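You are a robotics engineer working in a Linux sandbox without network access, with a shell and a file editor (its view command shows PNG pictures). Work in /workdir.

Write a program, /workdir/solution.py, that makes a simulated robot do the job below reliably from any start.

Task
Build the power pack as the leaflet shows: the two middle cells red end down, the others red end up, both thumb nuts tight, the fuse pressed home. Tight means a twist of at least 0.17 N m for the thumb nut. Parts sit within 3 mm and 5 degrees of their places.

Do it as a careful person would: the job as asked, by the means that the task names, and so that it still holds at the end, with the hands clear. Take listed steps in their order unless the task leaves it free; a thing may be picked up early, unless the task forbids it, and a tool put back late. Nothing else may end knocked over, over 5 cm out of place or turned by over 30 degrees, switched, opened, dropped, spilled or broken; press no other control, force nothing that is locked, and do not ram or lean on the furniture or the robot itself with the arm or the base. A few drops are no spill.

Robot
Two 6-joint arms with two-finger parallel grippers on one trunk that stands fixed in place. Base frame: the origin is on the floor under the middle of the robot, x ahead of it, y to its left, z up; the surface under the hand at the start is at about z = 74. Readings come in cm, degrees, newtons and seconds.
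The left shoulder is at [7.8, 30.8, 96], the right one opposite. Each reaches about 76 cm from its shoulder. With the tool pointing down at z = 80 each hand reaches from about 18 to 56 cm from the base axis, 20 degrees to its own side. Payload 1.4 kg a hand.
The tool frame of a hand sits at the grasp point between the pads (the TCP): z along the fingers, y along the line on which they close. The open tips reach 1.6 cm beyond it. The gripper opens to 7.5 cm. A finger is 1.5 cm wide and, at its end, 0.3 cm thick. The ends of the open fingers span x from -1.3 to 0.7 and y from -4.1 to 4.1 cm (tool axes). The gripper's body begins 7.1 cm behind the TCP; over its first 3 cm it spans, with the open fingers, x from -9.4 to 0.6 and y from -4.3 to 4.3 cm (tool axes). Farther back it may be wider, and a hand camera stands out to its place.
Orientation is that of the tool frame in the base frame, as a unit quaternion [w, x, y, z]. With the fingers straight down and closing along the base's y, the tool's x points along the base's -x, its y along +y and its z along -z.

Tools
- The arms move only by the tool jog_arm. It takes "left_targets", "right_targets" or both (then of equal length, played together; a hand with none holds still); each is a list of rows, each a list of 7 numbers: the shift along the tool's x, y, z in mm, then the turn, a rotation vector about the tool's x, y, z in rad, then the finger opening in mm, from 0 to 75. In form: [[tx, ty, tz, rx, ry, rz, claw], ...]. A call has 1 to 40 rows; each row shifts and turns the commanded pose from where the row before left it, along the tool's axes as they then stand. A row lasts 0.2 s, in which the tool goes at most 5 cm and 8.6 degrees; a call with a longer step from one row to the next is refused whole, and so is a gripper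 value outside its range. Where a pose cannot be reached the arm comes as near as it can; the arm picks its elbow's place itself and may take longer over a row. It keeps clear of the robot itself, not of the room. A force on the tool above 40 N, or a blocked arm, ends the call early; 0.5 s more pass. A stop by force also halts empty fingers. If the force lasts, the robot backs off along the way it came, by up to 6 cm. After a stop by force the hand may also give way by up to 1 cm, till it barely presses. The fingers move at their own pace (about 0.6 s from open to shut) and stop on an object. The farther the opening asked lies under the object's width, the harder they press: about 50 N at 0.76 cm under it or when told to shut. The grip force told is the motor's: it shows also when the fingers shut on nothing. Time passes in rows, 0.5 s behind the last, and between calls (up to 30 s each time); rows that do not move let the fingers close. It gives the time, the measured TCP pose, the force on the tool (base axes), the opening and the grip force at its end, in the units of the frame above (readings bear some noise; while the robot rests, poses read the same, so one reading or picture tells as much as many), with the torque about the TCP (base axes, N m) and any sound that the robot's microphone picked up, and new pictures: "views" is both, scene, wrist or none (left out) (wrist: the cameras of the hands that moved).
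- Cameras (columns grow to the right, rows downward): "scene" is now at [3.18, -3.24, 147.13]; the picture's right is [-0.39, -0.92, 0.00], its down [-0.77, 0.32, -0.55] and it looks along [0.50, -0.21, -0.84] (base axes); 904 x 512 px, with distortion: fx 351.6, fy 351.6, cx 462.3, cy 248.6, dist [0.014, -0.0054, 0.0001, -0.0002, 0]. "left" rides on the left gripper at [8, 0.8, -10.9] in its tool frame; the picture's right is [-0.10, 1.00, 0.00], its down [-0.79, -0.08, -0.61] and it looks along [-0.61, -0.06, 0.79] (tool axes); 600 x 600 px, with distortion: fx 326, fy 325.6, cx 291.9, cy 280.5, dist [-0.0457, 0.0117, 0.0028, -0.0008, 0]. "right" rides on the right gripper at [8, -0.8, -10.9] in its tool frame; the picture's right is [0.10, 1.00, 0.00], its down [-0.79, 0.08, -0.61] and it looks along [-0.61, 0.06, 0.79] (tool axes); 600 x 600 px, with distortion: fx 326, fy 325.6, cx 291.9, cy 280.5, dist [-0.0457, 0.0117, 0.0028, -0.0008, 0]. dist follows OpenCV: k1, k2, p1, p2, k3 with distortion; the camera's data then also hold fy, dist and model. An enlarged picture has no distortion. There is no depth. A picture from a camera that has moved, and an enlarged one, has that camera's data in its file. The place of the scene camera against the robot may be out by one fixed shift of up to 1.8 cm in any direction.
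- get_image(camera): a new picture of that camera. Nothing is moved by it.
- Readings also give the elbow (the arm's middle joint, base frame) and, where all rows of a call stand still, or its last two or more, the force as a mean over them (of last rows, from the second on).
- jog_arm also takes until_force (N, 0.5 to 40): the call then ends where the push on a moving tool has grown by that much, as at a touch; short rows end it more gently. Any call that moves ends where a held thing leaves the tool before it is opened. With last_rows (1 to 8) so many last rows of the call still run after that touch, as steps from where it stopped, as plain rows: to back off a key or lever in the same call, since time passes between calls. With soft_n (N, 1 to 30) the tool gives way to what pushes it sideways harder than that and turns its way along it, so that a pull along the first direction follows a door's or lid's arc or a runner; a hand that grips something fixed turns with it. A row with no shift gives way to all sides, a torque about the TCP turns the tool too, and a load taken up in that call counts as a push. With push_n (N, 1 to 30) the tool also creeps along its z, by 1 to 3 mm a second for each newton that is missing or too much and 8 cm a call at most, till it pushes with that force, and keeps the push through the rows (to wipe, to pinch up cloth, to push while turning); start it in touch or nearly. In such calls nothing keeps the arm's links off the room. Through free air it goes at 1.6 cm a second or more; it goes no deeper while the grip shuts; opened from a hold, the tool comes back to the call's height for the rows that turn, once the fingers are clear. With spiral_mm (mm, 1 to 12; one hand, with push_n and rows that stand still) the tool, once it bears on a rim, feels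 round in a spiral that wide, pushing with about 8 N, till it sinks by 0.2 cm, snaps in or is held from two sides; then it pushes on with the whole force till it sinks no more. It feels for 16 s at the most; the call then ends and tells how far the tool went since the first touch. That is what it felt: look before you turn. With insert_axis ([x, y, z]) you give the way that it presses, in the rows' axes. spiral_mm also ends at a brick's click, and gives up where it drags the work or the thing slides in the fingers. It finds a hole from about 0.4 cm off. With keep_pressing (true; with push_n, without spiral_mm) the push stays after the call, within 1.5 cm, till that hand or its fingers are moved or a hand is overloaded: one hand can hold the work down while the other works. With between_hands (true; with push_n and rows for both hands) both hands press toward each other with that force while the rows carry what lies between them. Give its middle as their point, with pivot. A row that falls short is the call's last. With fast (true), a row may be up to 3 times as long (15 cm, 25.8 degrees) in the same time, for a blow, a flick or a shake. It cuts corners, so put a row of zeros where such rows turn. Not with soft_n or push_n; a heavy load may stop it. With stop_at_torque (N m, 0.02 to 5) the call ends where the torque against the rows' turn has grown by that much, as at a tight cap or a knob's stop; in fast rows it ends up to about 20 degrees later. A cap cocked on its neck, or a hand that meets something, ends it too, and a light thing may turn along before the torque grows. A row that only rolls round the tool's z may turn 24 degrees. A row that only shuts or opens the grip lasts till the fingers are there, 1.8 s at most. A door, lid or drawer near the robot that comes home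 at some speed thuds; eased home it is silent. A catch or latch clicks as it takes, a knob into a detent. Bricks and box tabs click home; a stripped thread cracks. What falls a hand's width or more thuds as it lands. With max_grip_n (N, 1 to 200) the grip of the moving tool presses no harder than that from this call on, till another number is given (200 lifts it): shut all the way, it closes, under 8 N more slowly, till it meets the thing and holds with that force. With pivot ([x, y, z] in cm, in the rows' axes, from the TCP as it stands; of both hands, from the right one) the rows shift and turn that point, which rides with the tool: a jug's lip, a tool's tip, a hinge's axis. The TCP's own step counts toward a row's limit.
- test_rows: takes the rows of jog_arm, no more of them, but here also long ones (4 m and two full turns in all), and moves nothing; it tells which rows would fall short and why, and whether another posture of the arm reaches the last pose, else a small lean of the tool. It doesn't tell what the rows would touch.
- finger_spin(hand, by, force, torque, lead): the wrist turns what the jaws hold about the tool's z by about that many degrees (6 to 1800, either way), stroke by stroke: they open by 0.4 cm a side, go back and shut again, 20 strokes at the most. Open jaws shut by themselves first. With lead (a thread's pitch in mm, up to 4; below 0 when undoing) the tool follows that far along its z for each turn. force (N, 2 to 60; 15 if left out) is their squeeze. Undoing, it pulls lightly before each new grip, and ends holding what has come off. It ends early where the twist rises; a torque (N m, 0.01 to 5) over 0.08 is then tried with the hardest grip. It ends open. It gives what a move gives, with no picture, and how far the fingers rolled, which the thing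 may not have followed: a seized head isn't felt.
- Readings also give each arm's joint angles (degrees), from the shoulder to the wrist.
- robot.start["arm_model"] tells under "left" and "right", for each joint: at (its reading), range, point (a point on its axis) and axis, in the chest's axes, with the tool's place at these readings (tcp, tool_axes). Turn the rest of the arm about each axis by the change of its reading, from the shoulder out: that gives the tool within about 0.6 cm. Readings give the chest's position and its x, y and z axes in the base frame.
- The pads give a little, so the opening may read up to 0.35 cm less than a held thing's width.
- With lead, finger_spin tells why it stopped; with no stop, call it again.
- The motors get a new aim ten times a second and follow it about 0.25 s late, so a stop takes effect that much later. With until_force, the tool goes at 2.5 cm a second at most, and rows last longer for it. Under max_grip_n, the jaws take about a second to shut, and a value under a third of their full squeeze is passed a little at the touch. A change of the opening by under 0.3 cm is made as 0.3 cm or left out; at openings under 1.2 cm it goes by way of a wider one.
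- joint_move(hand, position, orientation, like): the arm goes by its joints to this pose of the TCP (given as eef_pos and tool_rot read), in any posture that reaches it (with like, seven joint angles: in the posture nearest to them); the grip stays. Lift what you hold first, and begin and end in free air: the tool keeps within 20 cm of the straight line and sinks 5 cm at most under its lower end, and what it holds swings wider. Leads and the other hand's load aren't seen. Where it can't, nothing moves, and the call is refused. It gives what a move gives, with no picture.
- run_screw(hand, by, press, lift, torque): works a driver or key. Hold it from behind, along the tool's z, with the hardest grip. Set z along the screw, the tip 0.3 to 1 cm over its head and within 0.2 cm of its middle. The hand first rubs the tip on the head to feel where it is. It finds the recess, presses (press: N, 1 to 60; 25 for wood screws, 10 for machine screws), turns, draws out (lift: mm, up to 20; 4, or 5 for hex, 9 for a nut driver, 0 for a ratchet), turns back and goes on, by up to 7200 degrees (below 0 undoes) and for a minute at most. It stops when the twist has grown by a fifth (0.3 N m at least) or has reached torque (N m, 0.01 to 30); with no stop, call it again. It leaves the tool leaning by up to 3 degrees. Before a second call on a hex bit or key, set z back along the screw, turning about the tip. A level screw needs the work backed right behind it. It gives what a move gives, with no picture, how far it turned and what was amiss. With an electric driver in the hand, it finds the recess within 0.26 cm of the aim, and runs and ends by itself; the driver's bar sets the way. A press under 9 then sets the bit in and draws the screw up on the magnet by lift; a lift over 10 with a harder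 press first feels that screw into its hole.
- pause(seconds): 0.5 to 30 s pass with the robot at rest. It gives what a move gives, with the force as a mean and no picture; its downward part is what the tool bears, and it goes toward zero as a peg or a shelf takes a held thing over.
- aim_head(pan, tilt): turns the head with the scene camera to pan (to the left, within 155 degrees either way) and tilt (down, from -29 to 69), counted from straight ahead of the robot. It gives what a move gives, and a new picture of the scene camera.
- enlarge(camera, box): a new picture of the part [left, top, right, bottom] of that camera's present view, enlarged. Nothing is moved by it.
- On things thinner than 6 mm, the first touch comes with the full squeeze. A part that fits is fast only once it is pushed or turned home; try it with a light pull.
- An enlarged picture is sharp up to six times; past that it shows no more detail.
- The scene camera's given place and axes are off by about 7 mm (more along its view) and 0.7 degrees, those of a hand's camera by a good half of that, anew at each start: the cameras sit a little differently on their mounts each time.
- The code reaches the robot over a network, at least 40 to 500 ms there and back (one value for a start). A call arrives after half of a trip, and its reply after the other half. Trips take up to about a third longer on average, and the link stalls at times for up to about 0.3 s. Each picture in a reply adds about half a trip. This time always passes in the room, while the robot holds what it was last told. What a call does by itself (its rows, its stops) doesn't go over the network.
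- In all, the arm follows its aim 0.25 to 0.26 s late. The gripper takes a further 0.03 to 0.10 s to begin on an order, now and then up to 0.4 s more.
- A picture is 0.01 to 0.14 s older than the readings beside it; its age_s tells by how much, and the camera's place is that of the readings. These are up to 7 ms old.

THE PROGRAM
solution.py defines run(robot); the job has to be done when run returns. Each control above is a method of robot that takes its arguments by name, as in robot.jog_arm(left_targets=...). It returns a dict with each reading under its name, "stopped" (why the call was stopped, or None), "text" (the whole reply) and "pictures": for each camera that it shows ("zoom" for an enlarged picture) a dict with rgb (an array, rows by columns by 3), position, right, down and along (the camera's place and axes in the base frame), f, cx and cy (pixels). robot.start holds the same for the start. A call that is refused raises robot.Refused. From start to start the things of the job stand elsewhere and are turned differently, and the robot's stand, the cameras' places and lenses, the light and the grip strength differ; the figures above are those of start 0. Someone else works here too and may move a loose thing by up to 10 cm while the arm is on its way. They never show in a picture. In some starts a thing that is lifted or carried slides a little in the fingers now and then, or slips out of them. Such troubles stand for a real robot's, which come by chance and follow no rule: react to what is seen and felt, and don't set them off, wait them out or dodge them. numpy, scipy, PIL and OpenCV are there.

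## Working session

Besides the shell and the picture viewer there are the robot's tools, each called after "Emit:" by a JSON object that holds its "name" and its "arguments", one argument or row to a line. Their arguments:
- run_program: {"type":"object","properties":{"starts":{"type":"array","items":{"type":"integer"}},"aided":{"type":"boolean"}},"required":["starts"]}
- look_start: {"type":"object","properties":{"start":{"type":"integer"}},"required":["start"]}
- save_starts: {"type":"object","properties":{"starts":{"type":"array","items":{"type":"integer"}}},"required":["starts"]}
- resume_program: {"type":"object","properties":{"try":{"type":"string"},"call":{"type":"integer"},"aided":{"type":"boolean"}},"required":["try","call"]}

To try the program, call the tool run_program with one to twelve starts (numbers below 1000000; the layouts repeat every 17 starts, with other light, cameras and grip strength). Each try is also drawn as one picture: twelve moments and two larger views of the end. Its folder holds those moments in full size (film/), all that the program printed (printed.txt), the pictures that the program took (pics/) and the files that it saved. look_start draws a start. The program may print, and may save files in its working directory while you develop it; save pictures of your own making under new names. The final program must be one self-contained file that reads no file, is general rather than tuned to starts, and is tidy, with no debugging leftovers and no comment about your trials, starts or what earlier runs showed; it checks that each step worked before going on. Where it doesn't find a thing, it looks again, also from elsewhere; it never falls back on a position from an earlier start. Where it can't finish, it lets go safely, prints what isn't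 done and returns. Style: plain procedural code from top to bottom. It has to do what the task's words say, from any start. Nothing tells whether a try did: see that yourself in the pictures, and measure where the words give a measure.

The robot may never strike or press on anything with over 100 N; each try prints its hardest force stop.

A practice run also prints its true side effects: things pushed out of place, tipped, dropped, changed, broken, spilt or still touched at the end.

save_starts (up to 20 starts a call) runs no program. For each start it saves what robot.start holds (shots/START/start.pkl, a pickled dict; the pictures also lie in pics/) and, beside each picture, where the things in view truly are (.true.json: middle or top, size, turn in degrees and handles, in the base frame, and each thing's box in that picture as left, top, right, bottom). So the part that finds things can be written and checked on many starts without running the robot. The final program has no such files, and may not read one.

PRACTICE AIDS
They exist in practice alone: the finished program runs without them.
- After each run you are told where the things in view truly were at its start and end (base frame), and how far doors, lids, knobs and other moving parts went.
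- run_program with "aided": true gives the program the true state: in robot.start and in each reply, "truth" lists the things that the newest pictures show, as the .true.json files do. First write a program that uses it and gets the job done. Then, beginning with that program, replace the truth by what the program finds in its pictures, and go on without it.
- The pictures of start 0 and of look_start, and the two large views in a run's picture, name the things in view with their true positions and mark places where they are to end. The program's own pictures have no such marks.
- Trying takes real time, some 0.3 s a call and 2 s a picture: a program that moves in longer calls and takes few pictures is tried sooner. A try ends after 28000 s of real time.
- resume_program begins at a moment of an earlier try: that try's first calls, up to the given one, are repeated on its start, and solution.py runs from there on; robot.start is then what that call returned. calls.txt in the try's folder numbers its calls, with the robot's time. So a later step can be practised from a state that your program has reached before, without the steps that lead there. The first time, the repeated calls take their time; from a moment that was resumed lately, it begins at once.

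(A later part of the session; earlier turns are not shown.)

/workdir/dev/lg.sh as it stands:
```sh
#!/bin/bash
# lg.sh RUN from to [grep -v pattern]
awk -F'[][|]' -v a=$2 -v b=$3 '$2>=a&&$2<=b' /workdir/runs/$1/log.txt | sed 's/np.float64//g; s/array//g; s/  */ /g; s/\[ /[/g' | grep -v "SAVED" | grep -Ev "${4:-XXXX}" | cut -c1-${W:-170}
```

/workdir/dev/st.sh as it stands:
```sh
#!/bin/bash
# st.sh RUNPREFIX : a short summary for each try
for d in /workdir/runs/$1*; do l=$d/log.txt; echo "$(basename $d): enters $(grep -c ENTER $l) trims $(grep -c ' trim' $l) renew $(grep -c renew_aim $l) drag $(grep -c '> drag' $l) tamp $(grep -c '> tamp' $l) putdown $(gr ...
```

```bash
cd /workdir/dev; wc -l src/*.py; ./st.sh 044
```

```text
    62 src/a_math.py
   273 src/b_vision.py
    84 src/c_models.py
    70 src/d_kin.py
   221 src/e_arm.py
   143 src/f_calib.py
   240 src/g_scene.py
   326 src/h_plan.py
   245 src/i_hand.py
   194 src/j_build.py
   114 src/k_nut.py
   129 src/l_base.py
   128 src/m_run.py
  2229 total
044_start52: enters 13 trims 21 renew 28 drag 0 tamp 0 putdown 4 fails:  fuse 1 snd snap 
[249|540] TROUBLE the narrow cap is not where it was
[540|1263] TROUBLE the fingers did not shut on the fuse
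044_start53: enters 14 trims 21 renew 24 drag 0 tamp 0 putdown 1 fails:  1 narrowcap  fuse 1 snd snap 
044_start57: enters 57 trims 0 renew 33 drag 0 tamp 0 putdown 8 fails:  56 middlecell  fuse 0 snd 
[131|396] STOP jog_arm stopped in row 9 (right hand): the held thing left the tool; the commanded pose is now the measur
[132|398] TROUBLE the right hand was stopped: stopped in row 9 (right hand): the held thing left the tool; the commanded
[223|599] TROUBLE the middle cell 2 does not go into its place
[305|770] TROUBLE the middle cell 2 does not go into its place
[388|943] TROUBLE the middle cell 2 does not go into its place
[409|982] STOP jog_arm stopped in row 8 (right hand): the held thing left the tool; the commanded pose is now the measur
[410|984] TROUBLE the right hand was stopped: stopped in row 8 (right hand): the held thing left the tool; the commanded
[501|1178] TROUBLE the middle cell 2 does not go into its place
[531|1246] STOP jog_arm stopped in row 11 (left hand): the force on the tool passed its limit at 40 N (the readings are 
[532|1248] TROUBLE the left hand was stopped: stopped in row 11 (left hand): the force on the tool passed its limit at 4
044_start58: enters 16 trims 25 renew 23 drag 0 tamp 0 putdown 4 fails:  fuse 4 snd snap 
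044_start59: enters 16 trims 21 renew 33 drag 0 tamp 0 putdown 2 fails:  3 middlecell  fuse 1 snd snap 
[295|620] TROUBLE the board is not where it was
[352|720] TROUBLE the hand on the nut was stopped: it fell short
044_start61: enters 18 trims 20 renew 27 drag 0 tamp 0 putdown 6 fails:  2 outercell  fuse 1 snd snap 
```

```bash
cd /workdir/dev; cat src/j_build.py
```

```text
# ----------------------------------------------------------------------------- the leaflet's steps
# For each part: its seat on the base, how far above that it first touches, how high it is brought in,
# and for a close fit, how far from its middle that fit lies. A nut's seat is where its thread begins to bite.

def make_step(name, kind, at, entry, rise, span=None, R=None):
    return dict(name=name, kind=kind, seat=pose(R, at), entry=entry, rise=rise, span=span)


STEPS = [make_step("middle cell %d" % (k + 1), "cell", (*at, 7.75), 1.35, 7.5, R=rx(180)) for k, at in enumerate(SOCKETS[:2])]
STEPS += [make_step("outer cell %d" % (k + 1), "cell", (*at, 1.25), 1.35, 7.5) for k, at in enumerate(SOCKETS[2:])]
STEPS += [make_step("spacer frame", "frame", (0, 0, 6.22), 3.65, 5.2, POST),
          make_step("wide cap", "wide cap", (-COLUMN / 2, 0, 7.1), 0.65, 3.8, 3),
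          make_step("narrow cap", "narrow cap", (COLUMN, 0, 7.1), 0.65, 3.8, 3),
          make_step("board", "board", (0, 0, 7.05), 2.85, 4.4, POST)]
STEPS += [make_step("thumb nut %d" % (k + 1), "nut", (*at, 9.25), 0.62, 2.9, 0.1) for k, at in enumerate(POSTS)]
STEPS += [make_step("fuse", "fuse", (0, 0, 8.85), 1.07, 3.4, 1.3)]
SHIFTS = [(0, 0)] * 2 + [r * rz(turn)[:2, 0] for r in (0.08, 0.15) for turn in (0, 180, 90, 270, 45, 225)]


def loose(bench, kind):
    return [thing for thing in standing(bench) if thing["kind"] == kind and "seat" not in thing]


def holder(bench):
    """The arm that holds something, or None."""
    return next((arm for arm in bench["arms"] if arm["held"]), None)


def fetch(bench, step):
    """Gets a part for a step into a grip from which it can be seated. Gives the arm and its seating."""
    kind, arm = step["kind"], holder(bench)
    if arm and arm["held"]["kind"] != kind:
        arm = put_down(bench, arm)
    if not arm and not loose(bench, kind):
        hunt(bench, [kind])
    job = make_job(bench, kind, bench["base"]["pose"] @ step["seat"], step["rise"])
    need(job["seatings"], "no hand can reach the place of the %s" % step["name"])
    for _ in range(10):
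        way = arm and onward(job, arm["hand"], arm["grip"])
        if way and "meeting" in way:
            arm = hand_over(bench, arm, way["meeting"])
        elif way:
            return arm, way
        elif arm:
            arm = put_down(bench, arm, job)
        else:
            picks = [(best_pick(kind, part["pose"], obstacles(bench, [part]), job), part) for part in loose(bench, kind)]
            need(picks, "no %s is to be found" % kind)
            plan, part = min(picks, key=lambda pick: pick[0]["total"] if pick[0] else np.inf)
            cost = plan["cost"] if plan else np.inf
            easing = cost > (4 if kind in ("nut", "board") else 2.3) and kind != "cell" and plan_drag(bench, part, cost - 1.2)
            need(plan or easing, "no %s can be picked up" % kind)
            arm = drag(bench, part, *easing) if easing else pick_up(bench, part, plan)
    raise Trouble("the %s does not get into a grip that fits its place" % kind)


def height_over(bench, arm, seat):
    return (inv(bench["base"]["pose"]) @ tool(arm) @ arm["hold"])[2, 3] - seat[2, 3]


def over(bench, arm, seat, height, shift=(0, 0)):
    """The tool's pose that has the held part at this height over its seat."""
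    return bench["base"]["pose"] @ pose(p=(*shift, height)) @ seat @ inv(arm["hold"])


def sight(bench, arm, reach=0.0):
    """Measures the held part and the pack in one picture."""
    picture = close_look(bench, arm, [arm["held"], bench["base"]], 0.5 + reach)
    check_hold(bench, arm, picture)
    see_pack(bench, picture, reach)


def bring(bench, arm, step, seating):
    """Brings the held part over its seat, looking past it at the pack on the way. Gives the seat that suits the grip."""
    seat = min(likenesses(step["kind"], step["seat"], 5),
               key=lambda A: np.linalg.norm(difference(bench["base"]["pose"] @ A, seating["part"])[3:]))
    aside = 8 if step["kind"] in ("frame", "wide cap", "board") else 0
    views = [over(bench, arm, seat, step["rise"]) @ pose(p=(0, y, 0)) for y in (-aside, aside)]
    travel(bench, arm, max(views, key=lambda T: room(arm["hand"], T) - 0.01 * T[0, 3]))
    sight(bench, arm, 2.0)
    need(gap(hand_at(over(bench, arm, seat, 0), arm["width"] + 0.4), obstacles(bench)) > -0.1,
         "the %s has slid too far in the fingers" % step["kind"])
    glide(arm, over(bench, arm, seat, step["rise"]))
    return seat


def enter(bench, arm, step, seat, shift):
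    """Lines the held part up just over where it first touches, and lowers it a little. Tells whether it went in."""
    entry = step["entry"]
    if step["span"]:
        hover(arm, over(bench, arm, seat, entry, shift), 0.6)
        for tries in range(7):
            sight(bench, arm)
            goal = over(bench, arm, seat, entry, shift) @ arm["hold"]
            if not trim(arm, goal, step["span"], 0.055 + 0.008 * tries):
                break
        dip(arm, goal, 0.8)
    else:
        glide(arm, over(bench, arm, seat, entry + 0.5, shift))
        sight(bench, arm)
        glide(arm, over(bench, arm, seat, entry - 0.7, shift), 3, free=False)
    return height_over(bench, arm, seat) < entry - 0.27


def sink(bench, arm, seat):
    """Lowers a part that has gone in, stage by stage. Tells whether it got down to its seat."""
    start = height_over(bench, arm, seat)
    for height in np.linspace(start, -0.25, max(int(start / 1.1), 0) + 2)[1:]:
        glide(arm, over(bench, arm, seat, height), 3, free=False)
        if height_over(bench, arm, seat) > height + 0.55:
            return False
    return True


def push_home(bench, arm, seat):
    """Pushes the fuse in, ever harder once its blades have found the slot. Tells whether they have."""
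    goal = inverse(arm["hand"], lifted(tool(arm), -height_over(bench, arm, seat)))
    for force in (2, 10, 18, 27):
        drive(arm, between(arm["q"], goal, 4), free=False, press=force)
        if height_over(bench, arm, seat) > 0.85:
            break
    drive(arm, [arm["q"]], free=False)
    return height_over(bench, arm, seat) < 0.85


def tamp(bench, arm, part, T, force):
    """Presses with the shut fingertips on the middle of a part that sits too high, at T."""
    corners = corners_of(shape_of(part), T)
    tips = tips_on(tool(arm)[:3, :3], np.r_[T[:2, 3], corners[:, 2].max()])
    opening = arm["claw"]
    set_fingers(arm, 0)
    glide(arm, lifted(tips, 1.2))
    for share in (0, 0.35, 0.7, 1):
        drive(arm, between(arm["q"], inverse(arm["hand"], lifted(tips, -0.4)), 4), free=False, press=share * force)
    drive(arm, [arm["q"]], free=False)
    lift(arm, 3.0)
    set_fingers(arm, opening)


def seat_error(bench, arm, part):
    """How far a part on the pack lies from its seat: along the base's axes in cm, and its tilt in degrees."""
    picture = close_look(bench, arm, [bench["base"], part], 1.0)
    see_pack(bench, picture, 1.0)
    T, score = track(picture, shape_of(part), part["pose"], (0,), 0.8, company(bench, [part]), (0.5, 0.5, 0.5, 3, 3, 5), slack=0.15)
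    if score < 0.4:
        forget(bench, part)
        raise Trouble("the %s is not seen in its place" % part["kind"])
    tilt = np.degrees(np.linalg.norm(np.cross(T[:3, 2], part["pose"][:3, 2])))
    return (inv(bench["base"]["pose"]) @ T)[:3, 3] - part["seat"][:3, 3], tilt, T


def place_part(bench, step):
    """Fetches a step's part, puts it in its place and lets go."""
    arm, seating = fetch(bench, step)
    part, seat = arm["held"], bring(bench, arm, step, seating)
    arm["snap_heard"] = False
    for shift in SHIFTS:
        entered = enter(bench, arm, step, seat, shift)
        if push_home(bench, arm, seat) if step["kind"] == "fuse" else entered and sink(bench, arm, seat):
            break
        lift(arm, max(step["entry"] + 0.6 - height_over(bench, arm, seat), 0.8), speed=4)
    else:
        raise Trouble("the %s does not go into its place" % step["name"])
    part.update(seat=seat, step=step["name"], hand=arm["hand"], placed_from=inv(bench["base"]["pose"]) @ tool(arm))
    set_base(bench, bench["base"]["pose"])
    release(arm, UP, 4.0, 1.0)


def part_of(bench, step):
    """The part that has been put in the place of a step, or None."""
    return next((thing for thing in mounted(bench) if thing["step"] == step["name"]), None)


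def seat_part(bench, step):
    """Puts a step's part in its place unless it is there, and looks whether it sits right."""
    was_there = part_of(bench, step)
    if not was_there:
        place_part(bench, step)
    part = part_of(bench, step)
    arm = bench["arms"][part["hand"] == "left"]
    if was_there:
        arm["claw"] = 7.5
        travel(bench, arm, lifted(bench["base"]["pose"] @ part["placed_from"], min(step["rise"], 4.0)))
    shift, tilt, T = seat_error(bench, arm, part)
    slack, is_fuse = 0.55 if step["kind"] == "cell" else 0.3, step["kind"] == "fuse"
    if (shift[2] > slack or is_fuse and not arm["snap_heard"]) and np.hypot(*shift[:2]) < slack and step["kind"] != "nut":
        tamp(bench, arm, part, T, 27 if is_fuse else 5)
        shift, tilt, T = seat_error(bench, arm, part)
    if np.hypot(*shift[:2]) > slack + 0.05 or shift[2] > slack + 0.1 or tilt > 6:
        del part["seat"]
        part["pose"] = T
        raise Trouble("the %s does not sit right" % step["name"])
```

```bash
cd /workdir/dev; cat src/i_hand.py src/m_run.py
```

```text
# ----------------------------------------------------------------------------- moving about

def move(arm, path, speed, **options):
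    stopped = drive(arm, paced(arm, path, speed), **options)
    need(not stopped, "the %s hand was stopped: %s" % (arm["hand"], stopped))


def glide(arm, T, speed=8.0, **options):
    """Moves the tool along a straight line."""
    path = straight(arm["hand"], tool(arm), T)
    need(path, "a move leaves the %s arm's reach" % arm["hand"])
    move(arm, path, speed, **options)


def fly(bench, arm, q):
    """Goes to these joint angles by a free way. An arm that has been missing its aim takes it afresh."""
    if abs(arm["sag"]).max() > 0.4:
        renew_aim(arm)
    move(arm, route(bench, arm, q), 24)
    if abs(arm["sag"]).max() > 0.4:
        renew_aim(arm)


def park(bench, arm):
    if abs(arm["q"] - park_pose(arm["hand"])).max() > 4:
        fly(bench, arm, park_pose(arm["hand"]))


def travel(bench, arm, T, alone=True):
    """Takes a hand to a pose through free air, by itself unless the other hand is to stay."""
    need(room(arm["hand"], T) > -1, "a place is out of the %s arm's reach" % arm["hand"])
    if alone:
        park(bench, other_arm(bench, arm))
    fly(bench, arm, inverse(arm["hand"], T))


def lifted(T, height, up=UP):
    return pose(p=height * up) @ T


def lift(arm, height, up=UP, speed=7.0):
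    """Lifts the tool along up, by height or as far as the arm reaches."""
    poses = [lifted(tool(arm), share * height, up) for share in (1, 0.85, 0.7, 0.55, 0.4)]
    glide(arm, next((T for T in poses if inverse(arm["hand"], T) is not None), poses[0]), speed)


# ----------------------------------------------------------------------------- close looks

def company(bench, but=()):
    """All known things but these, with the poses of the held ones brought up to date."""
    for arm in bench["arms"]:
        if arm["held"]:
            arm["held"]["pose"] = tool(arm) @ arm["hold"]
    return without(bench["things"], but)


def forget(bench, thing):
    bench["things"] = without(bench["things"], [thing])


def close_look(bench, arm, things, margin):
    """A picture of these things from a hand, in which the other hand is known to be in the way."""
    company(bench)
    picture = look(arm, np.concatenate([corners_of(shape_of(thing), thing["pose"]) for thing in things]), margin)
    other = other_arm(bench, arm)
    if np.linalg.norm(tool(other)[:3, 3] - tool(arm)[:3, 3]) < 25:
        picture["own"] += placed(hand_outline(round(other["width"], 1)), inv(picture["frame"]) @ tool(other))
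    return picture


def locate(bench, picture, thing, reach):
    """Finds a thing on the table again, within reach of where it was. Tells whether it is there."""
    kind, rest = thing["kind"], company(bench, [thing])
    turns = (0, -7, 7) if KINDS[kind]["period"] or thing["pose"][2, 2] ** 2 < 0.9 else (0,)
    T, score = track(picture, shape_of(thing), thing["pose"], turns, reach, rest,
                     np.maximum(leeway(kind), (1, 1, 0.3, 1.2, 1.2, 1)), slack=0.2)
    found = [T] * (score > 0.55)
    if kind == "nut" and 0.3 < score < 0.8:  # it may have tipped onto its rim
        found += spot(picture, kind, rest, footprint(corners_of(NUT, T)), least=max(score + 0.12, 0.7))
    thing["pose"] = found[-1] if found else thing["pose"]
    return bool(found)


def find_again(bench, part, picture, reach):
    if not locate(bench, picture, part, reach):
        forget(bench, part)
        raise Trouble("the %s is not where it was" % part["kind"])


def see_hold(bench, arm, picture, margin=0.05):
    """Measures how a part lies between the fingers. A new pose must fit better than the last by margin.

    Tells whether the part is seen."""
    part, hand = arm["held"], tool(arm)
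    shape, T, rest = shape_of(part), hand @ arm["hold"], company(bench, [part])
    others = in_sight(picture, T, 8, rest)
    best = (T, fit(picture, shape, T, hand, (1e-3,) * 6, others, (0.1,))[1] + margin)
    if best[1] < 1:
        best = max(best, fit(picture, shape, T, hand, (0.2, 0.15, 0.2, 1, 2.5, 1), others, (0.4, 0.2)), key=lambda f: f[1])
    if best[1] < 0.75:
        slid, score = track(picture, shape, T, (0, -8, 8, -16, 16), 1.5, rest, (0.5, 0.5, 0.15, 1, 1, 6),
                            hand[:3, :3] @ rx(90), 0.15)
        best = max(best, (slid, score - 0.08), key=lambda f: f[1])
    if best[1] > 0.4:
        arm["hold"] = inv(hand) @ best[0]
    return best[1] > 0.4


def check_hold(bench, arm, picture=None, margin=0.05):
    picture = picture or close_look(bench, arm, [arm["held"]], 1.5)
    need(see_hold(bench, arm, picture, margin), "the %s is not seen between the fingers" % arm["held"]["kind"])


def mounted(bench):
    """The parts that sit on the base."""
    return [thing for thing in bench["things"] if "seat" in thing]


def set_base(bench, T):
    bench["base"]["pose"] = T
    for thing in mounted(bench):
        thing["pose"] = T @ thing["seat"]


def pack(bench):
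    return [bench["base"]] + mounted(bench)


def pack_shape(bench):
    return BASE + [s for thing in mounted(bench) for s in placed(shape_of(thing), thing["seat"])]


def see_pack(bench, picture, reach=0.0):
    """Measures the pose of the base with all that sits on it: afresh within reach, or else with care from the last."""
    T, shape, rest = bench["base"]["pose"], pack_shape(bench), company(bench, pack(bench))
    found, score = fit(picture, shape, T, T @ pose(p=5 * UP), (0.2, 0.2, 0.15, 0.5, 0.5, 0.8) if not reach
                       else (0.6, 0.6, 0.4, 1.5, 1.5, 3), in_sight(picture, T, 11, rest), (max(reach / 4, 0.3), 0.2))
    if score < 0.7 and reach:
        found, score = max((found, score), track(picture, shape, T, (0, -6, 6), reach, rest, (1, 1, 0.4, 1.5, 1.5, 5)),
                           key=lambda f: f[1])
    need(score >= 0.5 or not reach, "the base is not where it was")
    if score >= 0.5:
        set_base(bench, found)


# ----------------------------------------------------------------------------- picking up and putting down

def grasp(arm, part, grip, T, up, rise):
    """Comes onto a part along up, to tool pose T, and shuts the fingers on it."""
    for height in (rise, 2.0):
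        above = lifted(T, height, up)
        if np.linalg.norm(np.cross(tool(arm)[:3, 3] - above[:3, 3], up)) > 0.25 or height < rise:
            glide(arm, above)
        glide(arm, T, 6, free=False)
        miss = difference(tool(arm), T)
        if (abs(miss[:3]) < (0.25, 0.35, 0.25)).all():
            break
    need((abs(miss[:3]) < (0.6, 0.7, 0.45)).all(), "the fingers do not get round the %s" % part["kind"])
    set_fingers(arm, 0)
    if not -0.45 < arm["width"] - grip["width"] < 0.25:
        set_fingers(arm, grip["width"] + PLAY)
        lift(arm, rise, up)
        raise Trouble("the fingers did not shut on the %s" % part["kind"])
    offset = difference(tool(arm), T) * (1, 0, 1, 0, 1, 0)
    arm.update(held=part, grip=grip, hold=nudge(np.eye(4), offset) @ inv(grip["tool"]))


def release(arm, up, rise, play=PLAY):
    """Opens the fingers and draws them off along up."""
    arm["held"] = None
    set_fingers(arm, arm["grip"]["width"] + play)
    lift(arm, rise, up)


def pick_up(bench, part, plan):
    """Picks up a part as planned, after a close look at it and at what is next to it.

    Gives the arm, or None if the look shows that there is no room for the fingers."""
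    arm, grip, kind = bench["arms"][plan["hand"] == "left"], plan["grip"], part["kind"]
    arm["claw"] = min(grip["width"] + PLAY, 7.5)
    bench["tried"].append(grip)
    travel(bench, arm, lifted(plan["tool"], 3.5, plan["up"]))
    near = [thing for thing in standing(bench, [part] + pack(bench)) if thing["kind"] != "leaflet"
            and gap(hand_at(plan["tool"], arm["claw"]), [moved(kind_body(thing["kind"]), thing["pose"])]) < 1.5]
    picture = close_look(bench, arm, [part], 3.5)
    find_again(bench, part, picture, 2.0)
    for thing in near:
        locate(bench, picture, thing, 1.2)
    fresh = stance(arm["hand"], kind, part["pose"], grip, obstacles(bench, [part]), near=plan["tool"])
    if not fresh:
        grip["doubt"] += 0.6
        return None
    grasp(arm, part, grip, fresh["tool"], fresh["up"], 3.5)
    lift(arm, 4.5 if part["pose"][2, 3] > TABLE + 4 else 3.0)
    check_hold(bench, arm, margin=-0.05)
    return arm


def put_down(bench, arm, job=None):
    """Sets what a hand holds on a free spot of the table."""
    company(bench)
    part, put = arm["held"], best_rest(bench, arm["held"], arm["hand"], arm["grip"], job)
    need(put, "there is no place to put the %s down" % part["kind"])
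    travel(bench, arm, lifted(put["part"], 2.0) @ inv(arm["hold"]))
    see_hold(bench, arm, close_look(bench, arm, [part], 1.5))
    glide(arm, lifted(put["part"], -0.25) @ inv(arm["hold"]), 4, free=False)
    part["pose"] = pose(put["part"][:3, :3], (tool(arm) @ arm["hold"])[:3, 3])
    release(arm, UP, 3.5)


def drag(bench, part, hand, T, shift):
    """Draws a part out into the open, with the shut fingertips on top of it."""
    arm, before = bench["arms"][hand == "left"], middle_of(part)
    arm["claw"] = 3.0
    travel(bench, arm, lifted(T, 2.5))
    find_again(bench, part, close_look(bench, arm, [part], 3.5), 2.0)
    T = pose(p=(middle_of(part) - before) * (1, 1, 0)) @ T
    set_fingers(arm, 0)
    glide(arm, lifted(T, 0.8))
    glide(arm, lifted(T, -0.2), 3, free=False)
    glide(arm, lifted(pose(p=shift) @ T, -0.2), 3, free=False, press=3)
    lift(arm, 2.5)
    set_fingers(arm, 3.0)
    part["pose"] = pose(p=0.7 * shift) @ part["pose"]
    find_again(bench, part, close_look(bench, arm, [part], 4.5), 0.7 * np.linalg.norm(shift) + 0.5)


def hand_over(bench, giver, place):
    """Passes a part to the other hand, which takes it from another side."""
    taker, part, take = other_arm(bench, giver), giver["held"], place["take"]
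    bench["tried"].append(take)
    travel(bench, giver, place["part"] @ inv(giver["hold"]))
    check_hold(bench, giver)
    taker["claw"] = take["width"] + PLAY
    T = tool(giver) @ giver["hold"] @ place["turn"]
    travel(bench, taker, T @ lifted(take["tool"], 3.5, take["up"]), alone=False)
    picture = close_look(bench, taker, [part], 2.5)
    T, score = track(picture, shape_of(part), T, (0,), 1.5, [], (0.6, 0.6, 0.3, 0.5, 0.5, 0.5), picture["frame"][:3, :3], 0.15)
    need(score > 0.5, "the %s hand does not see the %s that it is to take" % (taker["hand"], part["kind"]))
    grasp(taker, part, take, T @ take["tool"], T[:3, :3] @ take["up"], 3.5)
    release(giver, (tool(giver) @ giver["hold"])[:3, :3] @ giver["grip"]["up"], 4.0)
    park(bench, giver)
    return taker


# ----------------------------------------------------------------------------- keeping track of the bench

def open_bench(robot, arms):
    """Parks the arms, calibrates them and the head's camera by the base, and finds all things."""
    for arm in arms:
        move(arm, between(arm["q"], park_pose(arm["hand"])), 20)
    picture = prepare(overview(robot))
    seen = spot(picture, "base", [], table_top(picture), spread=(2, 2, 2, 0.7, 0.7, 8), least=0.6)
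    need(seen, "the base is not in sight")
    base = dict(kind="base", pose=calibrate(arms, level(seen[0])))
    bench = dict(robot=robot, arms=arms, base=base, things=[base], head_error=base["pose"] @ inv(seen[0]),
                 reserved=np.zeros(MAP_SIZE[::-1], np.uint8))
    chart_bench(bench, dict(picture, frame=bench["head_error"] @ picture["frame"]))
    return bench


def missing(bench, kinds):
    return [kind for kind in kinds if sum(thing["kind"] == kind for thing in bench["things"]) < COUNTS[kind]]


def hunt(bench, kinds):
    """Looks over the table from both sides with the hands' cameras, until the parts of these kinds are found."""
    for x, y in ((28, -3), (28, 3), (50, -8), (50, 8), (34, -30), (34, 28), (55, -35), (55, 25)):
        arm = bench["arms"][y > 0]
        for q in sighting_poses(arm["hand"], np.array([x, y, TABLE]), 2):
            if not missing(bench, kinds):
                return
            if gap(hand_at(forward(arm["hand"], q), 7.5), obstacles(bench)) > 2.5:
                arm["claw"] = 7.5
                travel(bench, arm, forward(arm["hand"], q))
                find_missing(bench, hand_picture(arm, 0, 0, np.inf), kinds)


def survey(bench):
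    """Looks from the head whether all is where it was, and for what is not."""
    picture = prepare(overview(bench["robot"]))
    picture["frame"] = bench["head_error"] @ picture["frame"]
    shape, rest, T = pack_shape(bench), company(bench, pack(bench)), bench["base"]["pose"]
    found, score = track(picture, shape, T, (0,), 1.0, rest, (1, 1, 0.3, 0.5, 0.5, 3))
    if score < 0.6:
        found, score = max((found, score), track(picture, shape, T, range(-45, 46, 9), 11, [], (1, 1, 0.3, 0.5, 0.5, 5), slack=0.4),
                           key=lambda f: f[1])
    if score > 0.45 and np.linalg.norm(found - T) > 0.6:
        set_base(bench, level(found))
    for thing in standing(bench, pack(bench)):
        if thing["kind"] in COUNTS:
            hidden = len(contour(shape_of(thing), inv(picture["frame"]) @ thing["pose"],
                                 in_sight(picture, thing["pose"], 8, company(bench, [thing])))[0]) < 30
            seen = dict(thing)
            if not locate(dict(bench, things=company(bench, [thing])), picture, seen, 1.0) and not hidden:
                forget(bench, thing)
            elif np.linalg.norm((middle_of(seen) - middle_of(thing))[:2]) > 0.8:
                thing.update(seen)
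    find_missing(bench, picture, COUNTS)


def clear_hands(bench):
    """Notes what has slipped out of the fingers, lifts the hands off the work and parks them."""
    for arm in bench["arms"]:
        set_fingers(arm, arm["claw"])
        if arm["held"] and arm["width"] < max(arm["grip"]["width"] - 0.7, 0.35):
            forget(bench, arm["held"])
            arm["held"] = None
        if not arm["held"] and arm["claw"] == 0:
            set_fingers(arm, arm["width"] + 1.0)
        if tool(arm)[2, 3] < TABLE + 16:
            T = forward(arm["hand"], raised(arm["hand"], arm["q"], tool(arm)[2, 3] + 6))
            drive(arm, paced(arm, straight(arm["hand"], tool(arm), T) or [inverse(arm["hand"], T)], 6))
    for arm in bench["arms"]:
        renew_aim(arm)
        park(bench, arm)


def persist(bench, action, *details):
    """Does a piece of the work. After trouble, it takes stock and tries again, and shuns the grips that have failed.

    Tells whether it is done."""
    for grip in itertools.chain(*GRIPS.values()):
        grip["doubt"] = 0.0
    for attempt in range(7):
        bench["tried"] = []
        try:
            if attempt:
                clear_hands(bench)
                survey(bench)
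            if attempt > 1 and holder(bench):
                put_down(bench, holder(bench))
            action(bench, *details)
            return True
        except (Trouble, bench["robot"].Refused) as trouble:
            print("Trouble:", trouble)
            for grip in bench["tried"]:
                grip["doubt"] += 0.6
    return False


def let_go(bench):
    """Puts down what is still held, and takes the hands away from the work."""
    for _ in range(3):
        try:
            clear_hands(bench)
            if not holder(bench):
                return
            put_down(bench, holder(bench))
        except (Trouble, bench["robot"].Refused) as trouble:
            print("Trouble:", trouble)


# ----------------------------------------------------------------------------- the job

def run(robot):
    arms, bench = [make_arm(robot, hand) for hand in ("right", "left")], None
    work = [("set up the base", ready_base, ())]
    for step in STEPS:
        work.append(("fit the " + step["name"], seat_part, (step,)))
        work += [("tighten the " + step["name"], tighten, (step,))] * (step["kind"] == "nut")
    for _ in range(3):
        try:
            bench = bench or open_bench(robot, arms)
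        except Trouble as trouble:
            print("Trouble:", trouble)
    while bench and work and persist(bench, work[0][1], *work[0][2]):
        work.pop(0)
    if bench:
        let_go(bench)
    print("Not done: " + ", ".join(name for name, _, _ in work) if work else "The pack is built.")
```

```bash
cd /workdir/dev; W=230 ./lg.sh 044_start57 100 175
```

```text
[102|314] hold cell score [0.93, 0.94] change [0. -0. -0. -0. -0. -0.] vs grip [0.16 -0. 0.08 -0. 0.31 -0. ] w 1.69
[102|314] pack score [0.84] change [0.04 0.04 0.01 -0.07 -0.01 -0.11]
[103|317] ENTER middle cell 1 [0 0] True [-0.01 0. 0.64 0.08 0.01 -0.03] [-1.3, -0.3, -1.0]
[104|320] SINK True [-0.05 -0.03 0.06 -0.13 -0.12 0.09] [2.1, 1.0, 1.7]
[107|324] pack score [0.86] change [-0.02 -0.06 0.03 0.27 0.06 0.22]
[107|324] SEAT cell [0.02 0. 0. ] tilt 0.5 [0.86, 0.97]
[107|324] == seat_part middle cell 2
[107|324] > pick_up cell left
[109|337] > renew_aim left
[111|338] locate cell True [0.9] moved [-0.17 0.12 -0.16] turn [1.32 0.02 4.46] at [49.28 16.72 74.02]
[115|348] grasp left cell lean 0 miss [-0.02 0.03 0.05 0.14 -0. -0.03] w 1.7 q [-23. 49. 76. 55. -1. 84.]
[117|351] hold cell score [0.44, 0.95] change [-0.19 -0.03 0.05 -0.13 -0.14 -0.01] vs grip [-0.22 -0.03 0.1 -0.13 -0.14 -0.01] w 1.7
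[117|351] > hand_over left None
[119|358] hold cell score [0.96] change [-0. 0. 0. 0. 0. 0.] vs grip [-0.22 -0.03 0.1 -0.13 -0.14 -0.01] w 1.7
[123|371] grasp right cell lean -10 miss [-0.18 0.02 0.09 -0.12 -0.29 -0.34] w 1.72 q [19. 22. 155. -77. -60. -7.]
[125|375] > renew_aim left
[129|390] hold cell score [0.52, 0.92] change [-0.02 0.01 -0.06 0.33 -0.39 0.07] vs grip [-0.21 0.01 0.03 0.33 -0.68 0.07] w 1.72
[129|390] pack score [0.88] change [-0.02 0.18 -0. -0.21 0.63 -0.18]
[131|396] STOP jog_arm stopped in row 9 (right hand): the held thing left the tool; the commanded pose is now the measured one
[132|398] TROUBLE the right hand was stopped: stopped in row 9 (right hand): the held thing left the tool; the commanded pose is now the measured one
[132|398] at move < glide < enter < enter < place_part < seat_part < persist
[132|398] > clear_hands
[136|405] > renew_aim right
[138|413] > renew_aim left
[139|414] > survey
[144|415] locate board True [0.89] moved [-0.02 0. 0.03] turn [0.12 0.03 0.04] at [51.33 -19.24 74.85]
[144|415] locate rest True [0.92] moved [-0.03 0.02 0.08] turn [0.26 0.08 0.03] at [51.01 -21.96 74.1 ]
[144|415] locate wide cap True [0.98] moved [-0.01 -0.01 0.02] turn [-0.04 0.1 -0.05] at [61.24 -9.79 74.03]
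[144|415] locate narrow cap True [0.93] moved [0.07 -0.05 -0.12] turn [-0.19 0.88 0.08] at [35.66 -22.09 73.86]
[144|415] locate cell True [0.94] moved [0.05 0.01 -0.05] turn [-0.01 0.06 -12.66] at [59.67 24.04 74.13]
[144|415] locate cell True [0.95] moved [0.02 -0.04 -0.02] turn [-0.09 0.08 -7.29] at [59.1 -2.99 74.15]
[144|415] locate cell True [0.92] moved [0.32 -0.27 -0.02] turn [0.18 -0.06 -6.11] at [38.24 -31.22 73.64]
[144|415] locate cell True [0.93] moved [0.01 -0.03 -0.03] turn [-0.3 0.02 7.89] at [54.91 16.59 74.15]
[144|415] locate holder True [1.0] moved [-0.08 -0.03 0.1 ] turn [0.03 0.13 -0.08] at [51.9 16.52 74.2 ]
[144|415] locate frame True [1.0] moved [0.01 -0. -0.01] turn [-0.07 -0.05 0.01] at [37.48 16.13 73.99]
[144|415] locate fuse True [0.8, 0.4] moved [0.07 -0.04 -0.12] turn [-0.02 -0.24 0.36] at [43.25 -23.66 74.31]
[144|415] locate nut True [0.97] moved [0.33 -0.12 0.01] turn [0.07 -0.02 -1.01] at [44.21 -38.24 74.03]
[144|415] locate nut True [0.95] moved [0.32 0.01 -0.08] turn [0.03 0.1 2.23] at [43.06 13.08 73.82]
[144|415] found [('cell', [59.1, -3.0, 77.5])] missing []
[144|415] > pick_up cell left
[145|427] > renew_aim left
[147|428] locate cell True [0.95] moved [-0.17 0.06 -0.1 ] turn [1.15 -0.47 2.48] at [54.73 16.68 74.08]
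[150|436] grasp left cell lean -10 miss [-0.01 0.05 0.03 0.1 -0.06 0.11] w 1.7 q [-24. 62. 54. 64. -11. 88.]
[152|438] hold cell score [0.48, 1.0] change [-0.15 -0.03 0.04 -0.18 -0.46 -0.05] vs grip [-0.16 -0.03 0.07 -0.18 -0.53 -0.05] w 1.7
[152|438] > hand_over left None
[153|445] > renew_aim left
[155|446] hold cell score [0.77, 0.76] change [0. 0. -0. 0. 0. 0.] vs grip [-0.16 -0.03 0.07 -0.18 -0.53 -0.05] w 1.72
[156|453] > renew_aim right
[160|459] grasp right cell lean 20 miss [-0. 0.14 -0.03 0.1 -0.29 -0.21] w 1.72 q [13. 27. 122. 10. -69. 81.]
[162|464] > renew_aim left
[166|476] hold cell score [0.72, 0.73] change [0. -0. -0. -0. 0. -0.] vs grip [-0. -0. -0.03 -0. -0.29 -0. ] w 1.72
[166|476] pack score [0.76] change [0.16 -0.03 -0.1 0.25 -0.8 -0.07]
[169|482] hold cell score [0.21, 0.62, 0.63, 0.59, 0.63, 0.62] change [0.03 0.01 -0.26 0.29 6.88 -0.13] vs grip [0.02 0.01 -0.29 0.29 6.59 -0.13] w 1.7
[169|482] pack score [0.17] change [0. 0. 0. 0. 0. 0.]
[170|486] ENTER middle cell 2 [0 0] False [-0.5 0.32 1.34 0.74 1.45 -0.14] [2.6, 2.0, 1.7]
[173|491] hold cell score [0.61, 0.63, 0.63, 0.62, 0.64, 0.62] change [-0. -0. -0. 0. 0. -0.] vs grip [0.02 0.01 -0.29 0.29 6.59 -0.13] w 1.7
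[173|491] pack score [0.18] change [0. 0. 0. 0. 0. 0.]
[174|495] ENTER middle cell 2 [0 0] False [-0.43 0.38 1.32 0.85 1.37 -0.28] [-0.5, 0.9, 0.7]
```

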